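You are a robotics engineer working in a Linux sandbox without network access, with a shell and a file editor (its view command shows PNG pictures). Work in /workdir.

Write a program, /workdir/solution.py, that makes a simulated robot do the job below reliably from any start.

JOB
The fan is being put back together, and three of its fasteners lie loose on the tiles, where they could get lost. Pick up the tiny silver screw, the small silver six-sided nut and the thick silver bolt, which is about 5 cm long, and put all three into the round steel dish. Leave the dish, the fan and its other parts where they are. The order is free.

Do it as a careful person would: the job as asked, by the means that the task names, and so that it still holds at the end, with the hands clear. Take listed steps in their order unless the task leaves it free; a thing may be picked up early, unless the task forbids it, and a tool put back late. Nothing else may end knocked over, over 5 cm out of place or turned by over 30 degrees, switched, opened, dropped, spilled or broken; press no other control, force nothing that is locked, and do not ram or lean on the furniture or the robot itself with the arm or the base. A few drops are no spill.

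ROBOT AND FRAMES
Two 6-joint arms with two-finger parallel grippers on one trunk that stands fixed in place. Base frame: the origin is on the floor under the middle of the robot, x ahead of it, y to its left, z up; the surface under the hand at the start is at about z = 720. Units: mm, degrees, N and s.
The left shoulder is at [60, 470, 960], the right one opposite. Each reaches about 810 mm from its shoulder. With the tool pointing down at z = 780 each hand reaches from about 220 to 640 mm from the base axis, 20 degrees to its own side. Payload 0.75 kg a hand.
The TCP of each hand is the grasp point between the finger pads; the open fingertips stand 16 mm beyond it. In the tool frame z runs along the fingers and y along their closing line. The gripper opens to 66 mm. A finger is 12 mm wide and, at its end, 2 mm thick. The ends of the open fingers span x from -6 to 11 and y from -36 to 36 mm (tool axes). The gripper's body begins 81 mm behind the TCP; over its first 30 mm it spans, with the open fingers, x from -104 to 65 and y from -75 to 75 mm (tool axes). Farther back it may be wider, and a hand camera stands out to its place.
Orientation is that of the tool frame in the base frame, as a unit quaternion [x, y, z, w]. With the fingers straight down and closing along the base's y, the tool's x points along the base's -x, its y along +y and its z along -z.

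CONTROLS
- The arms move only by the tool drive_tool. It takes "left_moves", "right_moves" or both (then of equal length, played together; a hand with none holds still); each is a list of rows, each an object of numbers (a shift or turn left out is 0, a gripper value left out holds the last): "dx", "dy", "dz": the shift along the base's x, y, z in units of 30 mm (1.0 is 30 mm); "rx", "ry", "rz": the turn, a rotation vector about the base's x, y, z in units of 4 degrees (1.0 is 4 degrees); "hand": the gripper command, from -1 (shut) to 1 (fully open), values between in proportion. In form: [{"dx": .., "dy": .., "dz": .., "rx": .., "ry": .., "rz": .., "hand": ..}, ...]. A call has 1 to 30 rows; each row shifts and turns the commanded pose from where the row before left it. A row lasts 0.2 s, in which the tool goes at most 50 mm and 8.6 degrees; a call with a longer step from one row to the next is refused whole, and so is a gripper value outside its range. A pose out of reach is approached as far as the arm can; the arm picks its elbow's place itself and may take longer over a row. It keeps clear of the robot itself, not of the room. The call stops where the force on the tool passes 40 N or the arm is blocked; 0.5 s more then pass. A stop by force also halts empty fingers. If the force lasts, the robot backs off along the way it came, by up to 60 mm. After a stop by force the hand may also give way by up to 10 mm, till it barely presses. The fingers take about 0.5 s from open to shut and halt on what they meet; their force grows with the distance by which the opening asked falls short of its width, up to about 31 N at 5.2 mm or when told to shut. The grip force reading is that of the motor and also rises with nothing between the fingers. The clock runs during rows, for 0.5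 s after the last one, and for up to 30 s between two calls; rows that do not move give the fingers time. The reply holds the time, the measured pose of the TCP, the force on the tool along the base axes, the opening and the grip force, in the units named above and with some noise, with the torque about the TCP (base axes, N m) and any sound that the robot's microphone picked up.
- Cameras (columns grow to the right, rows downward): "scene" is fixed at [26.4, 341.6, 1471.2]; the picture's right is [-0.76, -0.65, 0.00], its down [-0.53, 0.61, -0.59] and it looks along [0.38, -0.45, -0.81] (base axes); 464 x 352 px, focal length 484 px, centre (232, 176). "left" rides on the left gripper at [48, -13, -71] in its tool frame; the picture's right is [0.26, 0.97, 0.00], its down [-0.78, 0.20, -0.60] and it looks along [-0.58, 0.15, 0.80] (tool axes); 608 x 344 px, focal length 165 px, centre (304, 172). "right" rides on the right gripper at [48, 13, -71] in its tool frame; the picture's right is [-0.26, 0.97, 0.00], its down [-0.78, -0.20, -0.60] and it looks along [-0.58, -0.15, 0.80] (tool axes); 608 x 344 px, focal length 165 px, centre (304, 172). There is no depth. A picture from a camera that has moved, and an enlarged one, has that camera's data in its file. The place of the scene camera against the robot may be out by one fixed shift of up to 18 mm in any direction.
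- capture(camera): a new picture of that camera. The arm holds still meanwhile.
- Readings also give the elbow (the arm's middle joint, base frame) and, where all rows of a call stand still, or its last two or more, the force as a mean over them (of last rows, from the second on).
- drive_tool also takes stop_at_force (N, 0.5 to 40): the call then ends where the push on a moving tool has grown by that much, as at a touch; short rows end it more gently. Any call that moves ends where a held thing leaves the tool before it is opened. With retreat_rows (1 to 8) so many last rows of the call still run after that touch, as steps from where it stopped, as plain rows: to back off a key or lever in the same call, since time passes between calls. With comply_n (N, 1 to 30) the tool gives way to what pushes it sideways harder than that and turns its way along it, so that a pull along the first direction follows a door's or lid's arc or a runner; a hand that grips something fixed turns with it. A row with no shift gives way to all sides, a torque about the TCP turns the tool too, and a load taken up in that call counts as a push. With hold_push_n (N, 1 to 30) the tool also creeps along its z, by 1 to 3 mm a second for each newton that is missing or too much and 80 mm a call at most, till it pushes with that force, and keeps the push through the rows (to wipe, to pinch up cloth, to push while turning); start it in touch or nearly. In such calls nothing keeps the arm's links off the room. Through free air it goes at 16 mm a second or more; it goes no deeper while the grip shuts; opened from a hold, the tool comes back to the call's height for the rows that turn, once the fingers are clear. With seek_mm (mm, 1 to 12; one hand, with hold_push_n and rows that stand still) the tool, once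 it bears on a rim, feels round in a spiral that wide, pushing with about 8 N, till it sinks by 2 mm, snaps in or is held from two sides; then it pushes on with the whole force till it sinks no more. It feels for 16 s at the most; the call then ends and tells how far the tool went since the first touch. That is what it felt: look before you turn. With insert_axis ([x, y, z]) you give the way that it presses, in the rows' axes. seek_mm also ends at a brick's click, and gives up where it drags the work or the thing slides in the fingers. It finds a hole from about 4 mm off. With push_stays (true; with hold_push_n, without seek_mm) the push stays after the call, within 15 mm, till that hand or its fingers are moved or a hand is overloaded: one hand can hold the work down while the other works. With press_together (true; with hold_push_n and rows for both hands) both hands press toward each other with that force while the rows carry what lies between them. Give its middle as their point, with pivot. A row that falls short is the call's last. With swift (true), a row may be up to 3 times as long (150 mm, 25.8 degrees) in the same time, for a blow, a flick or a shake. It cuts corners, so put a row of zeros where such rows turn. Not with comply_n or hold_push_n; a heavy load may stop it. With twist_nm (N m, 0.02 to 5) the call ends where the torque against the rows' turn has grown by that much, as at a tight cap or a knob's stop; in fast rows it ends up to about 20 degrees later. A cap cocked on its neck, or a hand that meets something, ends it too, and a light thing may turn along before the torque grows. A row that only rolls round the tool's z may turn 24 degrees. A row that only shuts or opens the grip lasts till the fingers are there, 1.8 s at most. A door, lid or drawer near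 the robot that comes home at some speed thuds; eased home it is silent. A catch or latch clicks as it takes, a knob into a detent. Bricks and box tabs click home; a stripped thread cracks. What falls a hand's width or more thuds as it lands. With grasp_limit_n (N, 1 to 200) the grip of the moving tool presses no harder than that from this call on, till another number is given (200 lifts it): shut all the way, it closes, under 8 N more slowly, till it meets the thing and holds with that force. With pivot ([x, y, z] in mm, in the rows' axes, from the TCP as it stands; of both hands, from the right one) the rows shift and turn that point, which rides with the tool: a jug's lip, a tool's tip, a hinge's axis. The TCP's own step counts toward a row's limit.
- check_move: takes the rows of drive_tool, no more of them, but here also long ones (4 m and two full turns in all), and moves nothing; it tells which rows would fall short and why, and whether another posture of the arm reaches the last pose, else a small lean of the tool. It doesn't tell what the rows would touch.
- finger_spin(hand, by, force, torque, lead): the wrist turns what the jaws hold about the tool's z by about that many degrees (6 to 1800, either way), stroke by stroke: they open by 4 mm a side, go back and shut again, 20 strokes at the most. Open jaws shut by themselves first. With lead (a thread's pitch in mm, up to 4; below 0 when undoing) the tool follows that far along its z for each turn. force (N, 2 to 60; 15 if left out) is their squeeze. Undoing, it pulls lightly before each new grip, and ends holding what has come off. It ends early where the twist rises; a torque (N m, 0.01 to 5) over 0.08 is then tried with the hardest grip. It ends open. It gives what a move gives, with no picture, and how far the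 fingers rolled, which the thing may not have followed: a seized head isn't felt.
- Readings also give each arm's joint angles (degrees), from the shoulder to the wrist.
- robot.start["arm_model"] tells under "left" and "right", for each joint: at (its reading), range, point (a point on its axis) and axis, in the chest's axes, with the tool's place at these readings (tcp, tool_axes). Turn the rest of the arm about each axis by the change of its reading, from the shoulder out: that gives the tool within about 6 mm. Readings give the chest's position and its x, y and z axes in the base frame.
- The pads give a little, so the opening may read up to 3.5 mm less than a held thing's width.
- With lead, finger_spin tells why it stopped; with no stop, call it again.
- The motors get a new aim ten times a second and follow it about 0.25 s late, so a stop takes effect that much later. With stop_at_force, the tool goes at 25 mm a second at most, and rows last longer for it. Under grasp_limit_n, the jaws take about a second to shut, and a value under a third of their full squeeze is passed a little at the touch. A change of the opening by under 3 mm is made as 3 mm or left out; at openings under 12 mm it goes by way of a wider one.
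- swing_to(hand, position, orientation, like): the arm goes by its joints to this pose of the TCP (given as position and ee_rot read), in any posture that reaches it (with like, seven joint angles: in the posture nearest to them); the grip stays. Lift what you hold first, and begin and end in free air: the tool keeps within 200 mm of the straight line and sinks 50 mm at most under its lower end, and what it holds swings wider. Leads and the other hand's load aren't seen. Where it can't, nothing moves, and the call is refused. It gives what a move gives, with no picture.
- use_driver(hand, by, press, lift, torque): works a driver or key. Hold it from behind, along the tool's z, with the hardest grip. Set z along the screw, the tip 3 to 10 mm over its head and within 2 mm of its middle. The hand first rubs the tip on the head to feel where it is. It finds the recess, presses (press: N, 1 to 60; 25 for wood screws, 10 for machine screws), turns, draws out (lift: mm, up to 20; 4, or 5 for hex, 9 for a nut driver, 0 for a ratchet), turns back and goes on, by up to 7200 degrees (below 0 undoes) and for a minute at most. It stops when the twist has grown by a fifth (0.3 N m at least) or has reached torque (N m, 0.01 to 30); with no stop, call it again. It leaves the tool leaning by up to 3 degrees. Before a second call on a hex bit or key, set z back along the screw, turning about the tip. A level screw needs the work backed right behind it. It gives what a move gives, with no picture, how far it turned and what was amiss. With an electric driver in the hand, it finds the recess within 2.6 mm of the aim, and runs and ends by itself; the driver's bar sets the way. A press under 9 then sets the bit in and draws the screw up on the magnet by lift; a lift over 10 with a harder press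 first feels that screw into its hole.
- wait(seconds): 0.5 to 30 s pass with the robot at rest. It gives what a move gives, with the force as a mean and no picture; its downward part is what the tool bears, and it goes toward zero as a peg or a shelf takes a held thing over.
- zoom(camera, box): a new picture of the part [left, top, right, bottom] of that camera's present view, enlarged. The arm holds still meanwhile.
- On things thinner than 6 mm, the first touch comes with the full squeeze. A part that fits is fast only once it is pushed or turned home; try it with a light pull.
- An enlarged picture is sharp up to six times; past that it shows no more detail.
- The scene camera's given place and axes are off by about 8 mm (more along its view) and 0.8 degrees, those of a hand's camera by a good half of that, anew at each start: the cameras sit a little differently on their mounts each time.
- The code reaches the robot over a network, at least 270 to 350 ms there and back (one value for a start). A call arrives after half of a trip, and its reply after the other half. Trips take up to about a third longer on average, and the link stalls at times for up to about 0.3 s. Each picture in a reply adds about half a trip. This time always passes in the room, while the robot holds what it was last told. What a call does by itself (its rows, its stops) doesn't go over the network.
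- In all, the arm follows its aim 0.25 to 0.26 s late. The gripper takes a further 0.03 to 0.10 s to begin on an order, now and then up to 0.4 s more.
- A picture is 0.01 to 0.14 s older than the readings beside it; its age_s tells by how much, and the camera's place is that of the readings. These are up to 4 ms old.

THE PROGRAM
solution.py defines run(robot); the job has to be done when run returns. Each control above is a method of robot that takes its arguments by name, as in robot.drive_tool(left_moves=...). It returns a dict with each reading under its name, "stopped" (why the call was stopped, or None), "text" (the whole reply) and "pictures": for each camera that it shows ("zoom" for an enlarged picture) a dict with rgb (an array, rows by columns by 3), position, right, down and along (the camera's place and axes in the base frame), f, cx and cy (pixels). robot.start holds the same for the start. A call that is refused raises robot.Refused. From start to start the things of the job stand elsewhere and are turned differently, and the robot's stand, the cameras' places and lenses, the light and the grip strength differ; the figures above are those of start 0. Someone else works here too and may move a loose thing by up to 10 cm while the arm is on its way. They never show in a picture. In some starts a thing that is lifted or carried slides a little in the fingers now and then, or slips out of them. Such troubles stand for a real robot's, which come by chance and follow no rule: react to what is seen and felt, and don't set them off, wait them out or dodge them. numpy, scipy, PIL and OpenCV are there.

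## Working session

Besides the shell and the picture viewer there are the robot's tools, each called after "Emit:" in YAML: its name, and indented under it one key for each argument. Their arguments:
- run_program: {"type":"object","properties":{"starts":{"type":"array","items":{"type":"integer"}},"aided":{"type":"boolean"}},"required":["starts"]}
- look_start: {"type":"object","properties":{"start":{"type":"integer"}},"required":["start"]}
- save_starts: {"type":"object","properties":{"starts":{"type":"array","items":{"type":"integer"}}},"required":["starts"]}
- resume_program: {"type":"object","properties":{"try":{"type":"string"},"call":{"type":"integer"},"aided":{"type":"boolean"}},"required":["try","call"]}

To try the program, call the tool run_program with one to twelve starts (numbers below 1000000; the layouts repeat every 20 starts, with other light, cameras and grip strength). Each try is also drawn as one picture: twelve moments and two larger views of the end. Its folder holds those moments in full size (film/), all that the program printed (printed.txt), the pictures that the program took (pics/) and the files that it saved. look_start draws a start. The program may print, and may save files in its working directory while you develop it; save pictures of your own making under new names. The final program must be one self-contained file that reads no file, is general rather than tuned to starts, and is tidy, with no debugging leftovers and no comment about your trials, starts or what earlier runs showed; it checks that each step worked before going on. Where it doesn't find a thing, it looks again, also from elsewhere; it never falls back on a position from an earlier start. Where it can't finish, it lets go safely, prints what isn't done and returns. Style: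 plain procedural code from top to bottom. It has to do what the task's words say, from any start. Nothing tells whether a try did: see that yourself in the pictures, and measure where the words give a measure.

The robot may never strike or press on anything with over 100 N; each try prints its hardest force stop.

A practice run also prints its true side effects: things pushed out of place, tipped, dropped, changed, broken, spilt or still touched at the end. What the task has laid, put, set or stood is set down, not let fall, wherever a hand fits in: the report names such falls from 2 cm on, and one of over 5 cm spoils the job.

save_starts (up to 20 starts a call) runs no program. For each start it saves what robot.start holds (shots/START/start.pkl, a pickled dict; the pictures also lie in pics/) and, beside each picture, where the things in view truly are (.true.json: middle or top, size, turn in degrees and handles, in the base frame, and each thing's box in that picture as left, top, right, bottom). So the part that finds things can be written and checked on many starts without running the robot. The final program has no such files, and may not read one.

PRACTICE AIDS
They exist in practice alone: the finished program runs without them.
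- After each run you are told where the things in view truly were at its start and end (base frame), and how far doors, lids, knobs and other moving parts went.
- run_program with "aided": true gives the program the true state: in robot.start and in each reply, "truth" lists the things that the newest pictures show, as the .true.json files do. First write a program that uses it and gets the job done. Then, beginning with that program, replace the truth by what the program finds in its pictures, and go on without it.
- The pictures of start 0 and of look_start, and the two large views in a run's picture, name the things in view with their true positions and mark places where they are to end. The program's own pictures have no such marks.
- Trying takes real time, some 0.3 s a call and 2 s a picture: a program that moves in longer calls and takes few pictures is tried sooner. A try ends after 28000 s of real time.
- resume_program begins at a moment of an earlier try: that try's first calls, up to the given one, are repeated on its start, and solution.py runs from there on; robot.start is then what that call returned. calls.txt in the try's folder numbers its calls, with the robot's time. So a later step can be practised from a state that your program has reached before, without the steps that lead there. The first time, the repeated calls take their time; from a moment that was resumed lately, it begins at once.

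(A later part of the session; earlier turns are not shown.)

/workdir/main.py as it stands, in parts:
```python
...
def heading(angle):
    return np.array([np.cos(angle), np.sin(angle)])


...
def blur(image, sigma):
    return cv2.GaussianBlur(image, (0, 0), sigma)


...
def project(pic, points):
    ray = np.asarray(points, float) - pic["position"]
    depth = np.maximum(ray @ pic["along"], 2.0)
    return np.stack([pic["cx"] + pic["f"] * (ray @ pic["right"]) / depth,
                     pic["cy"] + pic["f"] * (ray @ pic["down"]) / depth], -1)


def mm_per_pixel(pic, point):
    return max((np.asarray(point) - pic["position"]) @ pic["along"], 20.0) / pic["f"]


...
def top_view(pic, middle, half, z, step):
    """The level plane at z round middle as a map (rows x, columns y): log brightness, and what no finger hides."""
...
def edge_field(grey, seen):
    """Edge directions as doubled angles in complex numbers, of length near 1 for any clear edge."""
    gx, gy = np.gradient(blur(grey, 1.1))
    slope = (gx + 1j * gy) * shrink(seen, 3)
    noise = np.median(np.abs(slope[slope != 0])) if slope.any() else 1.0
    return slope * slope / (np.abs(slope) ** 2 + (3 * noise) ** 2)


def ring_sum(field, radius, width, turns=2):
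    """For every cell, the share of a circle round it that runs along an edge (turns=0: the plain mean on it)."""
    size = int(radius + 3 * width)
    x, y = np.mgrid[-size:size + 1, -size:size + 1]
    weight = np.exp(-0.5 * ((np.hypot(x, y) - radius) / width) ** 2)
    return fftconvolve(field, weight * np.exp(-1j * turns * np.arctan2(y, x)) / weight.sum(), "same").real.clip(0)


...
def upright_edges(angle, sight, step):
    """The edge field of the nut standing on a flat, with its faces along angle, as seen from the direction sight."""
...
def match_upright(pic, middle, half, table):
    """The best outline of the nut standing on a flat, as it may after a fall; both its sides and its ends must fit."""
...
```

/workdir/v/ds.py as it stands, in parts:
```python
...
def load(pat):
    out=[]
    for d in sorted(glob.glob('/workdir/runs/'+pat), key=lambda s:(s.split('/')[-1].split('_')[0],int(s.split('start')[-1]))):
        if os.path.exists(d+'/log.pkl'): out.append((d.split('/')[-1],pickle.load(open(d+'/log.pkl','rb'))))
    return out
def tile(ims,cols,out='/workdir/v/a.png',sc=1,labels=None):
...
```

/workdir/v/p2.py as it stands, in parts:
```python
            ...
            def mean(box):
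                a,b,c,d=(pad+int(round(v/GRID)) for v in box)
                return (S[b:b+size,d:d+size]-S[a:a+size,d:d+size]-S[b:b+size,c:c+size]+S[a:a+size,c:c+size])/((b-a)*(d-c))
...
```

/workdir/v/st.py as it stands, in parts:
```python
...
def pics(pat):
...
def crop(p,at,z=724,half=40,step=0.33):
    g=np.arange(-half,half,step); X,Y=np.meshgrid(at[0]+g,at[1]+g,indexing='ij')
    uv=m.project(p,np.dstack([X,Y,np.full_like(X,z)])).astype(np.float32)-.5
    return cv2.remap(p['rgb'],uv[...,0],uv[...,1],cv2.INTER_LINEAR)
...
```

Emit:
run_program:
  starts: [112,113,119,120,121,122,123,124,125,126,127,128]
  aided: true

```text
start 112: the program ran to its end; ended at 410 s after 276 calls; force stops 0; side effects: none; picture: runs/012_start112/film.png
truly, at the start (base frame, mm): plate screw middle [405.0, 110.0, 722.0], turned -90.0 degrees; steel parts dish middle [324.0, -28.0, 741.0], turned 31.0 degrees; pivot nut middle [518.0, 153.0, 723.0], turned -79.0 degrees; pivot bolt middle [363.0, -200.0, 725.0], turned -90.0 degrees; speed knob middle [576.0, 0.0, 737.0], turned -50.0 degrees; cross-head screwdriver middle [725.0, -194.0, 733.0], turned 93.0 degrees; swing cord toggle middle [661.0, -250.0, 725.0], turned -98.0 degrees; mains cord middle [700.0, -230.0, 731.0]; front guard middle [793.0, 79.0, 930.0], turned 18.0 degrees; fan rotor middle [815.0, 78.0, 899.0], turned to 0.0 degrees (shut 0.0, open 360.0)
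truly, at the end (base frame, mm): plate screw middle [342.0, -5.0, 737.0], turned -84.0 degrees; steel parts dish middle [324.0, -28.0, 741.0], turned 31.0 degrees; pivot nut middle [297.0, -14.0, 737.0], turned 117.0 degrees; pivot bolt middle [332.0, -50.0, 739.0], turned -88.0 degrees
truly, parts that move: fan rotor turns from 0 (shut) to 360 (open) degrees: 0 at the start, 0 to 0 on the way, 0 at the end; swivel neck turns from -40 (shut) to 40 (open) degrees: -24.6 at the start, -24.6 to -24.6 on the way, -24.6 at the end
the nut slipped out
The nut is in the dish.
The screw is in the dish.
The bolt is in the dish.

start 113: the program ran to its end; ended at 435 s after 284 calls; force stops 0; side effects: none; picture: runs/012_start113/film.png
truly, at the start (base frame, mm): steel parts dish middle [314.0, 15.0, 741.0], turned -148.0 degrees; pivot nut middle [314.0, 265.0, 723.0], turned -73.0 degrees; pivot bolt middle [363.0, -150.0, 725.0], turned -90.0 degrees; speed knob middle [576.0, 50.0, 737.0], turned -50.0 degrees; front guard middle [793.0, 129.0, 930.0], turned 18.0 degrees; cross-head screwdriver middle [725.0, -144.0, 733.0], turned 93.0 degrees; fan rotor middle [815.0, 128.0, 899.0], turned to 0.0 degrees (shut 0.0, open 360.0)
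truly, at the end (base frame, mm): plate screw middle [319.0, -7.0, 737.0], turned 164.0 degrees; steel parts dish middle [314.0, 15.0, 741.0], turned -148.0 degrees; pivot nut middle [338.0, 31.0, 737.0], turned -113.0 degrees; pivot bolt middle [298.0, 21.0, 740.0], turned -91.0 degrees
truly, parts that move: fan rotor turns from 0 (shut) to 360 (open) degrees: 0 at the start, 0 to 0 on the way, 0 at the end
the nut slipped out
the nut has moved
The nut is in the dish.
The screw is in the dish.
The bolt is in the dish.

start 119: the program ran to its end; ended at 426 s after 304 calls; force stops 0; side effects: none; picture: runs/012_start119/film.png
truly, at the start (base frame, mm): steel parts dish middle [330.0, 65.0, 741.0], turned 17.0 degrees; pivot nut middle [480.0, 322.0, 723.0], turned 168.0 degrees; pivot bolt middle [363.0, -100.0, 725.0], turned -90.0 degrees
truly, at the end (base frame, mm): plate screw middle [306.0, 69.0, 737.0], turned -89.0 degrees; steel parts dish middle [330.0, 65.0, 741.0], turned 17.0 degrees; pivot nut middle [354.0, 69.0, 737.0], turned 177.0 degrees; pivot bolt middle [313.0, 32.0, 740.0], turned -27.0 degrees; speed knob middle [576.0, 100.0, 737.0], turned -50.0 degrees
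truly, parts that move: fan rotor turns from 0 (shut) to 360 (open) degrees: 0 at the start, 0 to 0 on the way, 0 at the end
the nut slipped out
The nut is in the dish.
The screw is in the dish.
The bolt is in the dish.

start 120: the program ran to its end; ended at 505 s after 351 calls; force stops 0; side effects: none; picture: runs/012_start120/film.png
truly, at the start (base frame, mm): plate screw middle [455.0, 160.0, 722.0], turned -90.0 degrees; steel parts dish middle [381.0, 12.0, 741.0], turned -136.0 degrees; pivot nut middle [376.0, 225.0, 723.0], turned -20.0 degrees; pivot bolt middle [413.0, -150.0, 725.0], turned -90.0 degrees; speed knob middle [626.0, 50.0, 737.0], turned -50.0 degrees
truly, at the end (base frame, mm): plate screw middle [413.0, 21.0, 737.0], turned -108.0 degrees; steel parts dish middle [381.0, 12.0, 741.0], turned -136.0 degrees; pivot nut middle [358.0, 39.0, 740.0], turned -2.0 degrees; pivot bolt middle [368.0, -18.0, 740.0], turned -90.0 degrees
truly, parts that move: fan rotor turns from 0 (shut) to 360 (open) degrees: 0 at the start, 0 to 0 on the way, 0 at the end
the nut has moved
the nut slipped out
The nut is in the dish.
The screw is in the dish.
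The bolt is in the dish.

start 121: the program ran to its end; ended at 529 s after 345 calls; force stops 0; side effects: none; picture: runs/012_start121/film.png
truly, at the start (base frame, mm): steel parts dish middle [372.0, -25.0, 741.0], turned 85.0 degrees; pivot nut middle [464.0, 184.0, 723.0], turned 173.0 degrees; pivot bolt middle [413.0, -150.0, 725.0], turned -90.0 degrees; speed knob middle [626.0, 50.0, 737.0], turned -50.0 degrees
truly, at the end (base frame, mm): plate screw middle [396.0, -7.0, 737.0], turned -110.0 degrees; steel parts dish middle [372.0, -25.0, 741.0], turned 85.0 degrees; pivot nut middle [349.0, 0.0, 737.0], turned 121.0 degrees; pivot bolt middle [361.0, -63.0, 739.0], turned -86.0 degrees
truly, parts that move: fan rotor turns from 0 (shut) to 360 (open) degrees: 0 at the start, 0 to 0 on the way, 0 at the end
the nut went out of sight
the nut is not where it was seen
the nut slipped out
The nut is in the dish.
The screw is in the dish.
The bolt is in the dish.

start 122: the program ran to its end; ended at 464 s after 320 calls; force stops 0; side effects: none; picture: runs/012_start122/film.png
truly, at the start (base frame, mm): plate screw middle [405.0, 160.0, 722.0], turned -90.0 degrees; steel parts dish middle [310.0, -10.0, 741.0], turned -108.0 degrees; pivot nut middle [529.0, 360.0, 723.0], turned 6.0 degrees; pivot bolt middle [363.0, -150.0, 725.0], turned -90.0 degrees; front guard middle [793.0, 129.0, 930.0], turned 18.0 degrees; speed knob middle [576.0, 50.0, 737.0], turned -50.0 degrees; fan rotor middle [815.0, 128.0, 899.0], turned to 0.0 degrees (shut 0.0, open 360.0)
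truly, at the end (base frame, mm): plate screw middle [292.0, -17.0, 737.0], turned 72.0 degrees; steel parts dish middle [310.0, -10.0, 741.0], turned -108.0 degrees; pivot nut middle [332.0, 7.0, 741.0], turned -1.0 degrees; pivot bolt middle [314.0, -43.0, 739.0], turned -96.0 degrees
truly, parts that move: fan rotor turns from 0 (shut) to 360 (open) degrees: 0 at the start, 0 to 0 on the way, 0 at the end
the nut slipped out
The nut is in the dish.
The screw is in the dish.
The bolt is in the dish.

start 123: the program ran to its end; ended at 633 s after 446 calls; force stops 0; side effects: none; picture: runs/012_start123/film.png
truly, at the start (base frame, mm): steel parts dish middle [317.0, -15.0, 741.0], turned -10.0 degrees; pivot nut middle [451.0, 186.0, 723.0], turned 98.0 degrees; pivot bolt middle [363.0, -150.0, 725.0], turned -90.0 degrees; speed knob middle [576.0, 50.0, 737.0], turned -50.0 degrees
truly, at the end (base frame, mm): plate screw middle [295.0, -23.0, 737.0], turned -81.0 degrees; steel parts dish middle [317.0, -15.0, 741.0], turned -10.0 degrees; pivot nut middle [314.0, 17.0, 737.0], turned -62.0 degrees; pivot bolt middle [332.0, -44.0, 740.0], turned -93.0 degrees
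truly, parts that move: fan rotor turns from 0 (shut) to 360 (open) degrees: 0 at the start, 0 to 0 on the way, 0 at the end
the nut slipped out
the nut has moved
the nut is not where it was seen
the nut has moved
the nut is not where it was seen
the nut is not where it was seen
the nut has moved
The nut is in the dish.
The screw is in the dish.
The bolt is in the dish.

start 124: the program ran to its end; ended at 498 s after 348 calls; force stops 0; side effects: none; picture: runs/012_start124/film.png
truly, at the start (base frame, mm): steel parts dish middle [373.0, -6.0, 741.0], turned -180.0 degrees; pivot nut middle [505.0, 237.0, 723.0], turned -1.0 degrees; pivot bolt middle [413.0, -100.0, 725.0], turned -90.0 degrees; speed knob middle [626.0, 100.0, 737.0], turned -50.0 degrees
truly, at the end (base frame, mm): plate screw middle [396.0, 10.0, 737.0], turned 105.0 degrees; steel parts dish middle [373.0, -6.0, 741.0], turned -180.0 degrees; pivot nut middle [347.0, 16.0, 737.0], turned -3.0 degrees; pivot bolt middle [382.0, -48.0, 740.0], turned -92.0 degrees
truly, parts that move: fan rotor turns from 0 (shut) to 360 (open) degrees: 0 at the start, 0 to 0 on the way, 0 at the end
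the nut slipped out
the fingers missed the nut
The nut is in the dish.
The screw is in the dish.
The bolt is in the dish.

start 125: the program ran to its end; ended at 411 s after 288 calls; force stops 0; side effects: none; picture: runs/012_start125/film.png
truly, at the start (base frame, mm): steel parts dish middle [422.0, 1.0, 741.0], turned 82.0 degrees; pivot nut middle [523.0, 314.0, 723.0], turned -27.0 degrees; pivot bolt middle [413.0, -150.0, 725.0], turned -90.0 degrees; speed knob middle [626.0, 50.0, 737.0], turned -50.0 degrees
truly, at the end (base frame, mm): plate screw middle [437.0, 25.0, 737.0], turned -98.0 degrees; steel parts dish middle [422.0, 1.0, 741.0], turned 82.0 degrees; pivot nut middle [393.0, 23.0, 737.0], turned -33.0 degrees; pivot bolt middle [436.0, -28.0, 739.0], turned -74.0 degrees
truly, parts that move: fan rotor turns from 0 (shut) to 360 (open) degrees: 0 at the start, 0 to 0 on the way, 0 at the end
the nut slipped out
The nut is in the dish.
The screw is in the dish.
The bolt is in the dish.

start 126: the program ran to its end; ended at 380 s after 274 calls; force stops 0; side effects: none; picture: runs/012_start126/film.png
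truly, at the start (base frame, mm): plate screw middle [405.0, 160.0, 722.0], turned -90.0 degrees; steel parts dish middle [353.0, -27.0, 741.0], turned 158.0 degrees; pivot nut middle [395.0, 371.0, 723.0], turned -30.0 degrees; pivot bolt middle [363.0, -150.0, 725.0], turned -90.0 degrees; speed knob middle [576.0, 50.0, 737.0], turned -50.0 degrees; cross-head screwdriver middle [725.0, -144.0, 733.0], turned 93.0 degrees; mains cord middle [700.0, -180.0, 731.0]
truly, at the end (base frame, mm): plate screw middle [367.0, 1.0, 737.0], turned -83.0 degrees; steel parts dish middle [353.0, -27.0, 741.0], turned 158.0 degrees; pivot nut middle [325.0, -13.0, 737.0], turned -119.0 degrees; pivot bolt middle [361.0, -52.0, 739.0], turned -89.0 degrees
truly, parts that move: fan rotor turns from 0 (shut) to 360 (open) degrees: 0 at the start, 0 to 0 on the way, 0 at the end
the nut slipped out
The nut is in the dish.
The screw is in the dish.
The bolt is in the dish.

start 127: the program ran to its end; ended at 423 s after 282 calls; force stops 0; side effects: none; picture: runs/012_start127/film.png
truly, at the start (base frame, mm): steel parts dish middle [386.0, -75.0, 741.0], turned 16.0 degrees; pivot nut middle [434.0, 168.0, 723.0], turned 100.0 degrees; pivot bolt middle [413.0, -200.0, 725.0], turned -90.0 degrees; speed knob middle [626.0, 0.0, 737.0], turned -50.0 degrees
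truly, at the end (base frame, mm): plate screw middle [399.0, -48.0, 737.0], turned -114.0 degrees; steel parts dish middle [386.0, -75.0, 741.0], turned 16.0 degrees; pivot nut middle [364.0, -46.0, 737.0], turned -60.0 degrees; pivot bolt middle [388.0, -111.0, 739.0], turned -87.0 degrees
truly, parts that move: fan rotor turns from 0 (shut) to 360 (open) degrees: 0 at the start, 0 to 0 on the way, 0 at the end
the nut went out of sight
the nut is not where it was seen
the nut slipped out
The nut is in the dish.
The screw is in the dish.
The bolt is in the dish.

start 128: the program ran to its end; ended at 622 s after 404 calls; force stops 0; side effects: pivot nut was let fall 3 cm into its place; picture: runs/012_start128/film.png
truly, at the start (base frame, mm): steel parts dish middle [366.0, -33.0, 741.0], turned -101.0 degrees; pivot nut middle [449.0, 240.0, 723.0], turned 27.0 degrees; pivot bolt middle [413.0, -200.0, 725.0], turned -90.0 degrees; speed knob middle [626.0, 0.0, 737.0], turned -50.0 degrees
truly, at the end (base frame, mm): plate screw middle [350.0, -17.0, 737.0], turned -103.0 degrees; steel parts dish middle [366.0, -33.0, 741.0], turned -101.0 degrees; pivot nut middle [443.0, 242.0, 723.0], turned 26.0 degrees; pivot bolt middle [382.0, -53.0, 739.0], turned -91.0 degrees
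truly, parts that move: fan rotor turns from 0 (shut) to 360 (open) degrees: 0 at the start, 0 to 0 on the way, 0 at the end; fan base turns from -8 (shut) to 25 (open) degrees: 0 at the start, 0 to 0 on the way, 0 at the end
the nut slipped out
the nut has moved
the nut has moved
the nut has moved
the nut has moved
the nut is not where it was seen
the nut has moved
the nut is not where it was seen
the nut is not where it was seen
the nut is not where it was seen
Not done: the nut isn't seen in the dish.
The screw is in the dish.
The bolt is in the dish.
```

```bash
cd /workdir; for s in 128 123 124 113; do echo == $s; grep -v "z aim\|set_gap\|find_specks\|-> {}\|match_dish\|spot_dish\|travel\|miss (\|> search\|search  ->\|!!\|confirm  ->" runs/012_start$s/trace.txt | awk '/DROP/{c=1} /screw\)/{if(c)exit} c==1' | sed 's/  */ /g' | cut -c1-150 | head -75; done
```

```text
== 128
 47 66.4 DROP nut 0 [444.2 245.2 750.3 26. 4.5 1.7]
 49 70.5 PRINT the nut slipped out
 49 70.5 > look_into_dish (left, (nut))
 55 78.9 find_fasteners (pic, [377. 27.6], 734.00, None, True) -> {screw:0.71@[376. 28.7]/345} 
 56 78.9 find_fasteners (pic, [359. 29.1], 734.00, None, True) -> {screw:0.70@[376.1 28.5]/347} 
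 69 99.1 find_fasteners (pic, [365.5 -29.9], 734.00, None, True) -> {nut:0.37@[368.6 -20.9]/90U} [1.1s]
 73 99.1 find_fasteners (pic, [374.5 20.1], 734.00, None, True) -> {nut:0.44@[374.8 26.4]/110U} 
 76 99.1 look_into_dish -> {nut:0.44@[ 7.1 59.6]/110U} [14.9s]
== 123
 54 74.3 DROP nut 2 [400.3 92. 798.6 -10.4 2.6 0. ]
 56 78.7 PRINT the nut slipped out
 56 78.7 > look_into_dish (left, (nut))
 83 111.9 find_fasteners (pic, [336.3 37.4], 734.00, None, True) -> {nut:0.40@[323.4 31.1]/110U} 
 85 111.9 look_into_dish -> {nut:0.40@[ 2.8 52.9]/110U} [17.2s]
== 124
 47 66.5 DROP nut 1 [466.1 187.4 794.9 1.9 15. 0.4]
 49 72.6 PRINT the nut slipped out
 49 72.6 > look_into_dish (left, (nut))
 55 79.0 find_fasteners (pic, [316.5 18.6], 734.00, None, True) -> {nut:0.38@[325.3 33. ]/50U} 
 57 79.0 find_fasteners (pic, [406.5 -47.9], 734.00, None, True) -> {screw:0.74@[430.3 -87.4]/14} 
 80 112.1 find_fasteners (pic, [387.5 60.1], 734.00, None, True) -> {nut:0.38@[379.4 58.9]/110U} 
 88 127.3 find_fasteners (pic, [275.2 260.2], 720.00, None, True) -> {nut:0.40@[281. 263.6]/90U} [1.0s]
 89 127.3 > confirm (left, nut)
 89 127.3 plan_grasp (left, nut) -> [-90. 0. 0.] 
 94 139.9 find_fasteners (pic, [281. 263.6], 720.00, None, True) -> {nut:0.41@[281.6 263.9]/90U} 
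 95 139.9 plan_grasp (left, nut) -> [-90. 0. 0.] 
 95 139.9 > hover (left, nut, [-90. 0. 0.])
 96 145.0 approach (left, [281.6 263.9 815. -90. 0. 0. ]) -> None err [ 6. -3.2 5.3 0. 0.6 -0.8] 
 97 145.0 find_fasteners (pic, [281.6 263.9], 720.00, nut, True) -> {nut:0.33@[283.7 252.1]/90U} 
 98 149.1 approach (left, [283.7 252.1 780. -90. 0. 0. ]) -> None err [-2.2 1.8 -3.5 0.2 0.2 -1.3] 
 99 149.1 find_fasteners (pic, [283.7 252.1], 720.00, nut, True) -> {nut:0.36@[281.9 261.2]/90U} 
100 153.4 approach (left, [281.9 261.2 740. -90. 0. 0. ]) -> None err [-2.1 0.8 1.2 0.2 0.2 -1.2] 
101 153.4 find_fasteners (pic, [281.9 261.2], 720.00, nut, True) -> {nut:0.42@[280.7 262.4]/90U} 
101 153.4 > pinch (left, nut, [-90. 0. 0.])
101 153.4 > touch_down (left, 720.00)
111 165.2 touch_down -> 720.27 
112 165.2 find_fasteners (pic, [280.7 262.4], 720.27, nut, True) -> {nut:0.36@[283.4 263.3]/70U} 
114 169.9 PRINT the fingers missed the nut
120 177.6 find_fasteners (pic, [414.2 198.8], 720.00, None, True) -> {nut:0.70@[415.6 199.8]/-24} 
121 177.6 find_fasteners (pic, [285.2 257.8], 720.00, None, True) -> {nut:0.38@[287.4 254.7]/90U} 
122 177.6 find_fasteners (pic, [280.2 327.8], 720.00, None, True) -> {nut:0.40@[273.9 307.3]/0U} 
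122 177.6 > confirm (left, nut)
122 177.6 plan_grasp (left, nut) -> [5.6 0. 0. ] 
125 186.4 find_fasteners (pic, [415.6 199.8], 720.00, None, True) -> {nut:0.95@[412.5 190.4]/-25, screw:0.68@[451.8 216.6]/180} 
126 186.4 plan_grasp (left, nut) -> [4. 0. 0.] 
126 186.4 > hover (left, nut, [4. 0. 0.])
127 191.0 approach (left, [412.5 190.4 815. 4. 0. 0. ]) -> None err [ 3.9 -1.9 -1.8 0.1 0.3 -0.2] 
128 191.0 find_fasteners (pic, [412.5 190.4], 720.00, nut, True) -> {nut:0.72@[411.8 190. ]/17} [1.0s]
129 195.1 approach (left, [411.8 190. 780. 4. 0. 0. ]) -> None err [-0.7 -0.2 1.1 0.1 0.6 -0.2] 
130 195.1 find_fasteners (pic, [411.8 190. ], 720.00, nut, True) -> {nut:0.56@[411.6 189.5]/-25, screw:0.62@[450.9 215.9]/163} [1.0s]
131 199.4 approach (left, [411.6 189.5 740. 4. 0. 0. ]) -> None err [-3.9 3.1 -1.8 0.1 -0.1 0.2] 
132 199.4 find_fasteners (pic, [411.6 189.5], 720.00, nut, True) -> {nut:0.72@[411.4 188.6]/-28, screw:0.84@[450. 214.8]/27} 
133 204.0 approach (left, [411.4 188.6 740. 4. 0. 0. ]) -> None err [ 0.9 -0.4 0.2 0.1 0. 0.2] 
134 204.0 find_fasteners (pic, [411.4 188.6], 720.00, nut, True) -> {nut:0.68@[411.4 188.2]/25, screw:0.70@[453.6 213.9]/180} 
134 204.0 > pinch (left, nut, [4. 0. 0.])
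134 204.0 > touch_down (left, 720.00)
144 215.4 touch_down -> 719.82 
145 215.4 find_fasteners (pic, [411.4 188.2], 719.82, nut, True) -> {nut:0.55@[411.6 187.8]/-25, screw:0.67@[450.4 214. ]/199} 
146 218.2 pinch -> 719.82 
146 218.2 > put_in_dish (left, nut, [415.1 184.8 797.8 4. 0. 0. ])
147 220.6 plan_release (left, nut) -> [362.9 18.1 734. 0. 0. 0. ] 
149 223.3 plan_release (left, nut) -> [354.7 9.8 734. 0. 0. 0. ] 
151 225.5 > set_down (left, 733.82)
151 225.5 > touch_down (left, 733.82)
161 237.5 touch_down -> 734.61 
167 245.0 > look_into_dish (left, (nut))
172 250.0 find_fasteners (pic, [347.4 19.1], 734.00, None, True) -> {nut:0.75@[347.4 18.6]/-28} [1.3s]
173 250.0 find_fasteners (pic, [314.4 11.6], 734.00, None, True) -> {nut:0.72@[347.6 18.6]/-29} 
174 250.0 find_fasteners (pic, [356.9 57.1], 734.00, None, True) -> {nut:0.68@[347.9 18.6]/-27} 
175 250.0 find_fasteners (pic, [407.4 -47.4], 734.00, None, True) -> {screw:0.74@[430.2 -87.1]/14} 
177 250.0 find_fasteners (pic, [383.9 58.1], 734.00, None, True) -> {nut:0.69@[347.9 19. ]/-29} 
180 250.0 find_fasteners (pic, [371.9 0.1], 734.00, None, True) -> {nut:0.62@[347.8 19. ]/29} 
180 250.0 look_into_dish -> {nut:0.75@[-22.2 17.3]/-28} [8.4s]
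191 277.1 find_fasteners (pic, [ 293.8 -157.2], 720.00, None, True) -> {nut:0.41@[ 296.5 -151.5]/90U} 
197 286.5 find_fasteners (pic, [449.8 219.2], 720.00, None, True) -> {nut:0.45@[451.9 216.5]/20U} 
198 286.5 find_fasteners (pic, [574.8 -31.8], 720.00, None, True) -> {screw:0.65@[556.9 -49.5]/64} 
204 297.5 find_fasteners (pic, [ 448.2 -107.8], 720.00, None, True) -> {bolt:0.67@[ 429. -106.3]/-2} 
209 304.3 find_fasteners (pic, [285.2 256.8], 720.00, None, True) -> {nut:0.40@[287.4 265.8]/90U} 
214 310.3 find_fasteners (pic, [454.8 219.8], 720.00, None, True) -> {screw:1.00@[458.5 220. ]/180} 
== 113
 36 55.2 DROP nut 2 [330.7 147.5 799.1 -7.8 0.3 0. ]
 38 59.8 PRINT the nut slipped out
 38 59.8 > look_into_dish (left, (nut))
 44 66.5 find_fasteners (pic, [300. 75.6], 734.00, None, True) -> {nut:0.38@[294.9 72.6]/20U} 
 72 110.5 find_fasteners (pic, [358.2 198.2], 720.00, None, True) -> {nut:0.56@[356.9 198. ]/16} [1.1s]
 74 110.5 find_fasteners (pic, [310.2 212.2], 720.00, None, True) -> {nut:0.43@[356.8 198.2]/22} 
 75 110.5 find_fasteners (pic, [249.2 153.2], 720.00, None, True) -> {nut:0.40@[232.7 150.2]/80U} [1.2s]
 75 110.5 > confirm (left, nut)
 75 110.5 plan_grasp (left, nut) -> [-13.2 -10. 0. ] 
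 78 122.3 find_fasteners (pic, [356.9 198. ], 720.00, None, True) -> {nut:0.87@[337.2 199.6]/26} [1.1s]
 79 122.3 plan_grasp (left, nut) -> [-3.8 0. 0. ] 
 79 122.3 > hover (left, nut, [-3.8 0. 0. ])
 80 127.8 approach (left, [337.2 199.6 815. -3.8 0. 0. ]) -> None err [ 4.6 -4.2 2.2 0.1 0.7 -0.4] 
 81 127.8 find_fasteners (pic, [337.2 199.6], 720.00, nut, True) -> {nut:0.91@[335.8 194.1]/18} [1.1s]
 82 132.2 approach (left, [335.8 194.1 780. -3.8 0. 0. ]) -> None err [-1.4 2.3 -0.9 0.2 0.6 -0.3] 
 83 132.2 find_fasteners (pic, [335.8 194.1], 720.00, nut, True) -> {nut:0.75@[332.5 189.7]/20} [1.0s]
 84 136.8 approach (left, [332.5 189.7 740. -3.8 0. 0. ]) -> None err [-2.1 2.2 -1.5 0.2 0.2 0.1] 
 85 136.8 find_fasteners (pic, [332.5 189.7], 720.00, nut, True) -> {nut:0.33@[312.4 219.7]/0U} [1.1s]
 85 136.8 PRINT the nut has moved
 92 144.3 find_fasteners (pic, [260.8 267.8], 720.00, None, True) -> {nut:0.37@[256.5 267.4]/90U} 
 93 144.3 find_fasteners (pic, [248.8 157.8], 720.00, None, True) -> {nut:0.39@[242.1 163.2]/170U, screw:0.64@[250.2 146.7]/263} 
 98 153.1 find_fasteners (pic, [423.2 174.2], 720.00, None, True) -> {screw:0.99@[427. 173.7]/167} 
 99 153.1 find_fasteners (pic, [447.8 243.2], 720.00, None, True) -> {nut:0.61@[445.3 241.7]/10} 
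102 153.1 find_fasteners (pic, [386.8 73.8], 720.00, None, True) -> {nut:0.40@[399.1 50.6]/110U} 
105 153.1 > confirm (left, nut)
105 153.1 plan_grasp (left, nut) -> [41. 5. 0.] 
108 170.2 find_fasteners (pic, [445.3 241.7], 720.00, None, True) -> {nut:0.82@[419. 236.7]/12} 
109 170.2 plan_grasp (left, nut) -> [42.4 0. 0. ] 
109 170.2 > hover (left, nut, [42.4 0. 0. ])
110 175.1 approach (left, [419. 236.7 815. 42.4 0. 0. ]) -> None err [ 1.9 -3. 1.4 -0.1 1.3 -0.1] 
111 175.1 find_fasteners (pic, [419. 236.7], 720.00, nut, True) -> {nut:0.45@[418.3 232.3]/8} 
112 179.4 approach (left, [418.3 232.3 780. 42.4 0. 0. ]) -> None err [-0.4 -0.2 -1.7 0. 1.1 0.1] 
113 179.4 find_fasteners (pic, [418.3 232.3], 720.00, nut, True) -> {nut:0.58@[416.1 228.1]/10} [1.0s]
114 183.9 approach (left, [416.1 228.1 740. 42.4 0. 0. ]) -> None err [-2.6 2.2 -0.7 -0.1 1. 0.4] 
115 183.9 find_fasteners (pic, [416.1 228.1], 720.00, nut, True) -> {nut:0.70@[414.3 224.6]/14} 
116 188.9 approach (left, [414.3 224.6 740. 42.4 0. 0. ]) -> None err [ 0.3 -1.4 -0.2 0. 1. 0.4] 
117 188.9 find_fasteners (pic, [414.3 224.6], 720.00, nut, True) -> {nut:0.64@[415.4 224.6]/5} 
117 188.9 > pinch (left, nut, [42.4 0. 0. ])
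117 188.9 > touch_down (left, 720.00)
127 201.3 touch_down -> 717.87 
128 201.3 find_fasteners (pic, [415.4 224.6], 717.87, nut, True) -> {nut:0.55@[414.8 223.7]/18} [1.0s]
129 204.6 pinch -> 717.87 [1.1s]
129 204.6 > put_in_dish (left, nut, [417.6 220.9 795.9 42.4 0. 0. ])
130 207.1 plan_release (left, nut) -> [345.5 29.1 734. 0. 0. 0. ] 
132 210.3 plan_release (left, nut) -> [343.2 20.8 734. 0. 0. 0. ] 
134 212.6 > set_down (left, 731.87)
134 212.6 > touch_down (left, 731.87)
145 226.6 touch_down -> 731.25 
151 234.6 > look_into_dish (left, (nut))
156 240.0 find_fasteners (pic, [341.5 28.6], 734.00, None, True) -> {nut:0.79@[341. 27.9]/-29} [1.0s]
158 240.0 find_fasteners (pic, [372. -3.9], 734.00, None, True) -> {nut:0.49@[341. 27.9]/-29} [1.0s]
159 240.0 find_fasteners (pic, [351. 64.6], 734.00, None, True) -> {nut:0.77@[341.1 27.9]/-29} [1.0s]
161 240.0 find_fasteners (pic, [376.5 21.6], 734.00, None, True) -> {nut:0.79@[341.3 27.9]/29, screw:0.63@[409. -19.6]/244} [1.1s]
163 240.0 look_into_dish -> {nut:0.79@[25.6 8.6]/29} [8.2s]
```

```bash
cd /workdir/v; cat > up4.py <<'E'
import os; os.environ['OMP_NUM_THREADS']='1'
from st import *
import pickle
S=[]
old=pickle.load(open('upset.pkl','rb'))
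for lab,run,n,ctx,p,a,r in old:
    if lab=='UP' and n!=192 or (run,n)==('113',206): S.append(('UP','o'+run,n,ctx,p,a[0],a[2]))
for e in pics('012_*'):
    for name,a,r in e.get('calls',[]):
        if name!='find_fasteners' or not a[3]: continue
        T=e['T'].get('nut'); ctx=e['stack'][0] if e['stack'] else '-'
        t=r.get('nut')
        near=T is not None and np.linalg.norm(T[:2]-a[0])<28
        up=near and (725<T[2]<729 or 739<T[2]<743)
        if up and a[2] in(None,'nut'): S.append(('UP',e['run'][9:],e['n'],ctx,e['pic'],a[0],a[1]))
        elif t and 'upright' in t and not(T is not None and np.linalg.norm(T[:2]-t['at'])<25): S.append(('junk',e['run'][9:],e['n'],ctx,e['pic'],a[0],a[1]))
pickle.dump(S,open('upset2.pkl','wb'))
print(sum(s[0]=='UP' for s in S),len(S))
ims=[];lab=[]
R=[(m.match_upright(s[4],s[5],32,s[6]),s) for s in S if not s[1].startswith('o')]
U=[x for x in R if x[1][0]=='UP']; J=sorted([x for x in R if x[1][0]!='UP'],key=lambda x:-x[0]['score'])
sel=U[::max(1,len(U)//16)][:16]+J[:24]
tile([crop(s[4],t['at'],s[6]+6,25,0.26) for t,s in sel],8,labels=['%s %d %s %.2f %d'%(s[1],s[2],s[3][:1],t['score'],np.degrees(t['angle'])) for t,s in sel],sc=1)
print([int(t['score']*100) for t,s in U])
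E
python3 up4.py
```

```text
51 140
[46, 68, 58, 44, 56, 50, 50, 36, 48, 39, 31, 46, 36, 52, 56, 44, 49, 54, 49, 53, 48, 62, 50, 59, 49, 30]
```

View /workdir/v/a.png

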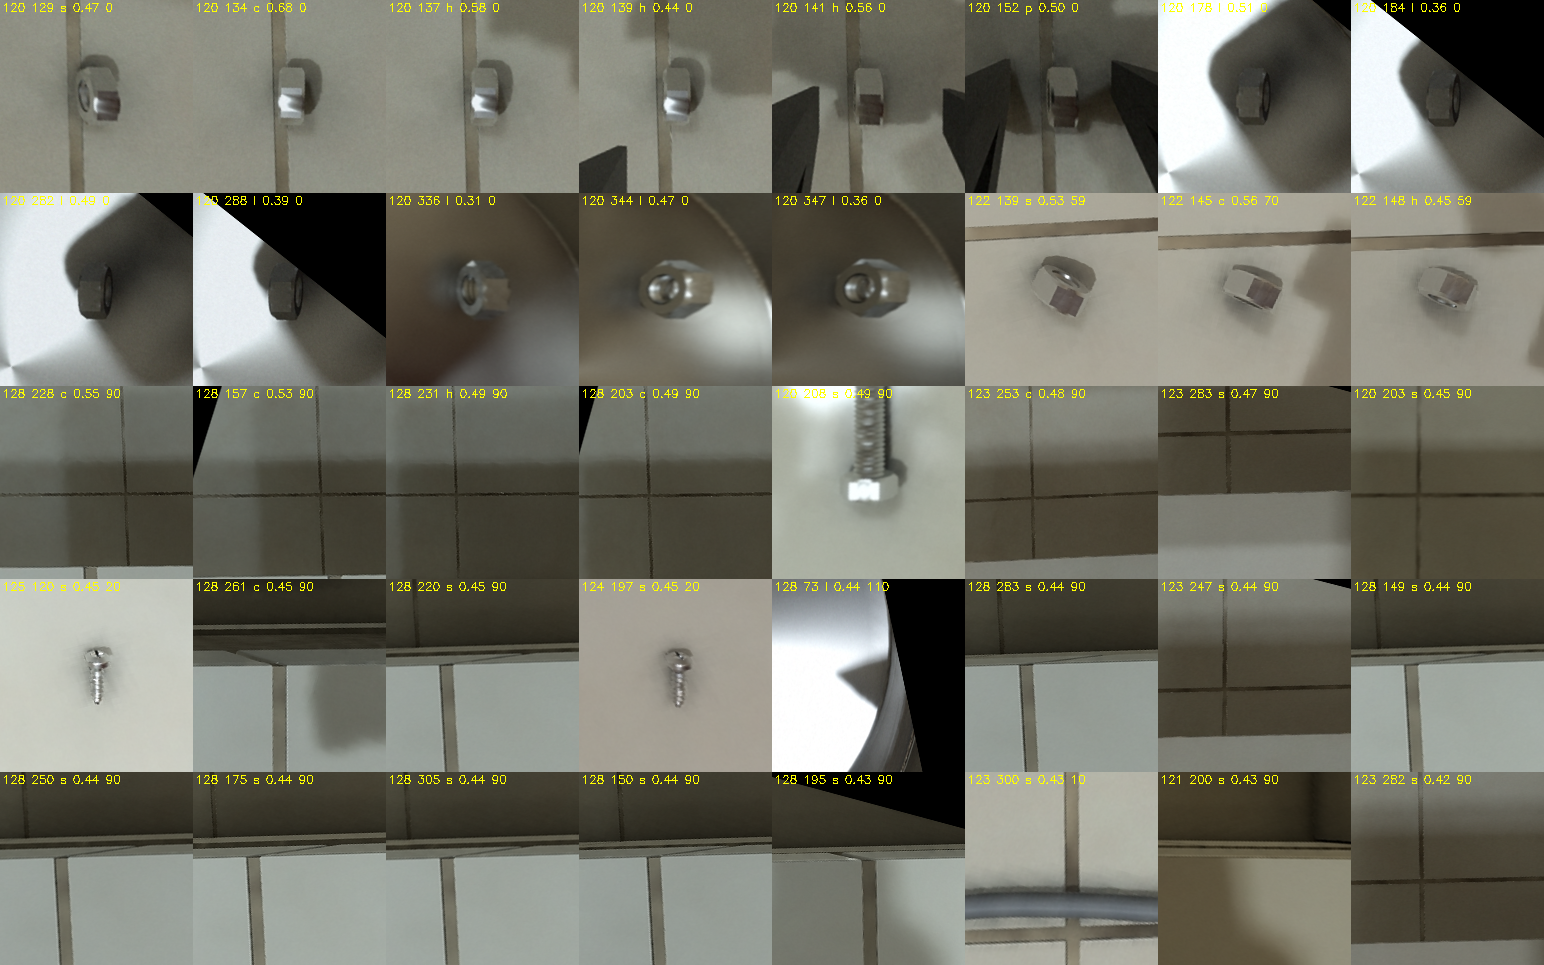

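```bash
cd /workdir/v; cat > up5.py <<'E'
import os; os.environ['OMP_NUM_THREADS']='1'
from st import *
from main import *
import pickle, multiprocessing as mp
from scipy import ndimage
cv2.setNumThreads(1)
S=pickle.load(open('upset2.pkl','rb'))
def mu(pic, middle, table, half=40):
    z = table + 6.5
    step = max(0.3, 0.6 * mm_per_pixel(pic, [*middle, z]))
    field = edge_field(*top_view(pic, middle, half, z, step))
    out={}
    def upd(k,M): out[k]=max(out.get(k,-1),float(M[n:-n,n:-n].max()))
    n=int(10/step)
    rad={r:ring_sum(-field,r/step,2/step) for r in (14,17)}
    fields={'0':field}
    for s in (6,9): fields['hp%d'%s]=field-1.5*(blur(field.real,s/step)+1j*blur(field.imag,s/step))
    for angle in np.radians(np.arange(0, 180, 10)):
        kernel = upright_edges(angle, pic["position"] - [*middle, z], step)[::-1, ::-1].conj()
        on_ends = (kernel * np.exp(2j * angle)).real > 0
        ends, sides = (fftconvolve(field, part / np.abs(part).sum(), "same").real for part in (kernel * on_ends, kernel * ~on_ends))
        base=np.sqrt(ends.clip(0)*sides.clip(0)); upd('base',base)
        for r in rad:
            for w in (1,2): upd(('rad',r,w),base-w*rad[r])
        def sh(M,a,d): return [ndimage.shift(M,s*d/step*heading(a),order=0).clip(0) for s in(-1,1)]
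        for d1,d2 in ((12,16),(16,16)):
            E=sh(ends,angle+np.pi/2,d1); Sd=sh(sides,angle,d2)
            for w in (0.7,1.0):
                upd(('mean',d1,w),np.sqrt((ends-w*np.mean(E,0)).clip(0)*(sides-w*np.mean(Sd,0)).clip(0)))
            upd(('max',d1,0.7),np.sqrt((ends-.7*np.max(E,0)).clip(0)*(sides-.7*np.max(Sd,0)).clip(0)))
    return out
def job(i):
    s=S[i]; return s[0]+('D' if s[3]=='look_into_dish' else ''),mu(s[4],s[5],s[6]),s[1],s[2]
with mp.Pool(2) as P: R=P.map(job,range(len(S)))
for key in R[0][1]:
    print(key)
    for lab in sorted({r[0] for r in R}):
        v=sorted([(int(r[1][key]*100),r[2],r[3]) for r in R if r[0]==lab],reverse=not lab.startswith('UP'))
        print('  ',lab,len(v),[x[0] for x in v[:20]],v[:3] if lab[0]=='j' else '')
E
time python3 up5.py
```

```text
base
   UP 39 [42, 43, 43, 43, 44, 45, 45, 45, 45, 46, 46, 46, 47, 49, 49, 50, 50, 50, 50, 51] 
   UPD 12 [30, 32, 36, 39, 42, 47, 49, 50, 51, 56, 59, 61] 
   junk 76 [54, 51, 48, 48, 47, 47, 47, 46, 46, 46, 45, 44, 44, 44, 44, 44, 44, 43, 43, 43] [(54, '128', 228), (51, '128', 157), (48, '128', 231)]
   junkD 13 [43, 42, 41, 41, 40, 39, 39, 38, 38, 38, 38, 38, 37] [(43, '128', 73), (42, '123', 159), (41, '123', 83)]
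('rad', 14, 1)
   UP 39 [42, 43, 43, 43, 43, 44, 45, 45, 45, 45, 46, 46, 46, 46, 47, 49, 49, 50, 50, 51] 
   UPD 12 [30, 32, 32, 36, 36, 37, 46, 50, 51, 56, 59, 61] 
   junk 76 [48, 47, 46, 46, 45, 44, 44, 44, 44, 44, 44, 43, 43, 43, 43, 43, 42, 42, 42, 42] [(48, '120', 208), (47, '123', 253), (46, '128', 261)]
   junkD 13 [43, 42, 41, 40, 38, 38, 38, 36, 35, 33, 33, 22, 16] [(43, '128', 73), (42, '123', 159), (41, '123', 83)]
('rad', 14, 2)
   UP 39 [36, 42, 43, 43, 43, 43, 44, 45, 45, 45, 45, 46, 46, 46, 47, 48, 48, 49, 49, 50] 
   UPD 12 [30, 32, 32, 32, 33, 36, 43, 50, 51, 56, 59, 61] 
   junk 76 [48, 47, 46, 45, 45, 44, 44, 44, 44, 43, 43, 43, 43, 43, 43, 43, 42, 42, 42, 41] [(48, '120', 208), (47, '123', 253), (46, '123', 283)]
   junkD 13 [43, 42, 41, 40, 38, 37, 34, 34, 31, 30, 28, 22, 15] [(43, '128', 73), (42, '123', 159), (41, '123', 83)]
('rad', 17, 1)
   UP 39 [39, 42, 43, 43, 44, 44, 44, 45, 45, 45, 45, 46, 46, 47, 48, 49, 49, 50, 50, 51] 
   UPD 12 [29, 32, 35, 35, 35, 41, 45, 50, 51, 56, 59, 61] 
   junk 76 [48, 47, 46, 45, 45, 44, 44, 44, 43, 43, 43, 42, 42, 42, 42, 42, 42, 42, 42, 41] [(48, '120', 208), (47, '123', 253), (46, '123', 283)]
   junkD 13 [43, 42, 41, 40, 37, 37, 35, 34, 33, 32, 30, 22, 15] [(43, '128', 73), (42, '123', 159), (41, '123', 83)]
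('rad', 17, 2)
   UP 39 [36, 39, 41, 42, 43, 43, 44, 45, 45, 45, 45, 46, 46, 46, 47, 47, 48, 49, 49, 50] 
   UPD 12 [28, 32, 32, 32, 35, 35, 41, 50, 51, 56, 59, 61] 
   junk 76 [48, 47, 46, 45, 44, 44, 44, 43, 43, 43, 42, 42, 42, 41, 41, 41, 41, 41, 41, 40] [(48, '120', 208), (47, '123', 253), (46, '123', 283)]
   junkD 13 [43, 42, 41, 40, 37, 34, 31, 30, 29, 29, 22, 22, 14] [(43, '128', 73), (42, '123', 159), (41, '123', 83)]
('mean', 12, 0.7)
   UP 39 [36, 39, 42, 43, 43, 44, 44, 44, 45, 45, 45, 45, 45, 46, 47, 47, 49, 49, 49, 50] 
   UPD 12 [28, 30, 36, 38, 38, 42, 48, 49, 49, 56, 58, 60] 
   junk 76 [47, 44, 44, 43, 37, 37, 37, 36, 36, 35, 35, 34, 32, 32, 32, 32, 31, 31, 31, 31] [(47, '120', 208), (44, '125', 120), (44, '113', 102)]
   junkD 13 [43, 41, 40, 39, 37, 36, 32, 30, 30, 28, 26, 21, 20] [(43, '128', 73), (41, '123', 159), (40, '120', 281)]
('mean', 12, 1.0)
   UP 39 [32, 37, 41, 42, 43, 43, 44, 44, 45, 45, 45, 45, 45, 46, 46, 47, 48, 48, 49, 49] 
   UPD 12 [27, 29, 36, 36, 37, 40, 47, 48, 48, 56, 58, 59] 
   junk 76 [47, 44, 44, 43, 36, 36, 35, 34, 34, 34, 34, 32, 31, 31, 30, 30, 30, 30, 29, 29] [(47, '120', 208), (44, '125', 120), (44, '113', 102)]
   junkD 13 [42, 40, 40, 38, 37, 36, 29, 29, 28, 23, 21, 21, 16] [(42, '128', 73), (40, '123', 159), (40, '120', 281)]
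('max', 12, 0.7)
   UP 39 [32, 35, 41, 41, 43, 43, 43, 44, 44, 45, 45, 45, 45, 45, 46, 47, 47, 47, 48, 49] 
   UPD 12 [26, 29, 36, 37, 37, 41, 46, 47, 48, 55, 57, 59] 
   junk 76 [47, 44, 44, 43, 35, 34, 34, 34, 34, 33, 33, 31, 31, 31, 30, 30, 30, 29, 29, 29] [(47, '120', 208), (44, '125', 120), (44, '113', 102)]
   junkD 13 [42, 40, 39, 38, 37, 35, 31, 29, 28, 23, 22, 20, 13] [(42, '128', 73), (40, '120', 281), (39, '123', 159)]
('mean', 16, 0.7)
   UP 39 [38, 38, 42, 43, 43, 44, 44, 44, 45, 45, 45, 45, 45, 45, 46, 46, 48, 49, 49, 49] 
   UPD 12 [27, 30, 36, 38, 42, 46, 47, 48, 49, 56, 58, 60] 
   junk 76 [45, 44, 44, 43, 38, 37, 37, 37, 36, 35, 35, 35, 35, 35, 34, 34, 34, 33, 32, 32] [(45, '120', 208), (44, '125', 120), (44, '113', 102)]
   junkD 13 [42, 41, 40, 40, 38, 35, 31, 31, 30, 28, 26, 20, 19] [(42, '128', 73), (41, '123', 159), (40, '123', 83)]
('mean', 16, 1.0)
   UP 39 [35, 37, 42, 42, 42, 42, 43, 43, 44, 44, 44, 45, 45, 45, 45, 45, 47, 48, 49, 49] 
   UPD 12 [25, 28, 36, 38, 41, 45, 46, 47, 49, 56, 58, 59] 
   junk 76 [45, 44, 44, 43, 36, 35, 35, 35, 35, 35, 34, 33, 33, 33, 32, 32, 32, 31, 31, 31] [(45, '120', 208), (44, '125', 120), (44, '113', 102)]
   junkD 13 [42, 40, 40, 39, 37, 34, 29, 29, 28, 24, 24, 20, 15] [(42, '128', 73), (40, '123', 159), (40, '120', 281)]
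('max', 16, 0.7)
   UP 39 [33, 36, 40, 41, 42, 42, 42, 43, 43, 44, 44, 44, 44, 45, 45, 45, 47, 47, 48, 49] 
   UPD 12 [26, 29, 36, 37, 41, 45, 45, 45, 48, 55, 57, 59] 
   junk 76 [44, 44, 44, 43, 35, 35, 34, 34, 34, 33, 33, 33, 32, 32, 31, 31, 31, 30, 30, 30] [(44, '125', 120), (44, '120', 208), (44, '113', 102)]
   junkD 13 [41, 40, 39, 39, 36, 32, 30, 29, 28, 26, 24, 20, 14] [(41, '128', 73), (40, '120', 281), (39, '123', 159)]
real	0m38.980s
user	1m2.316s
sys	0m11.397s
```

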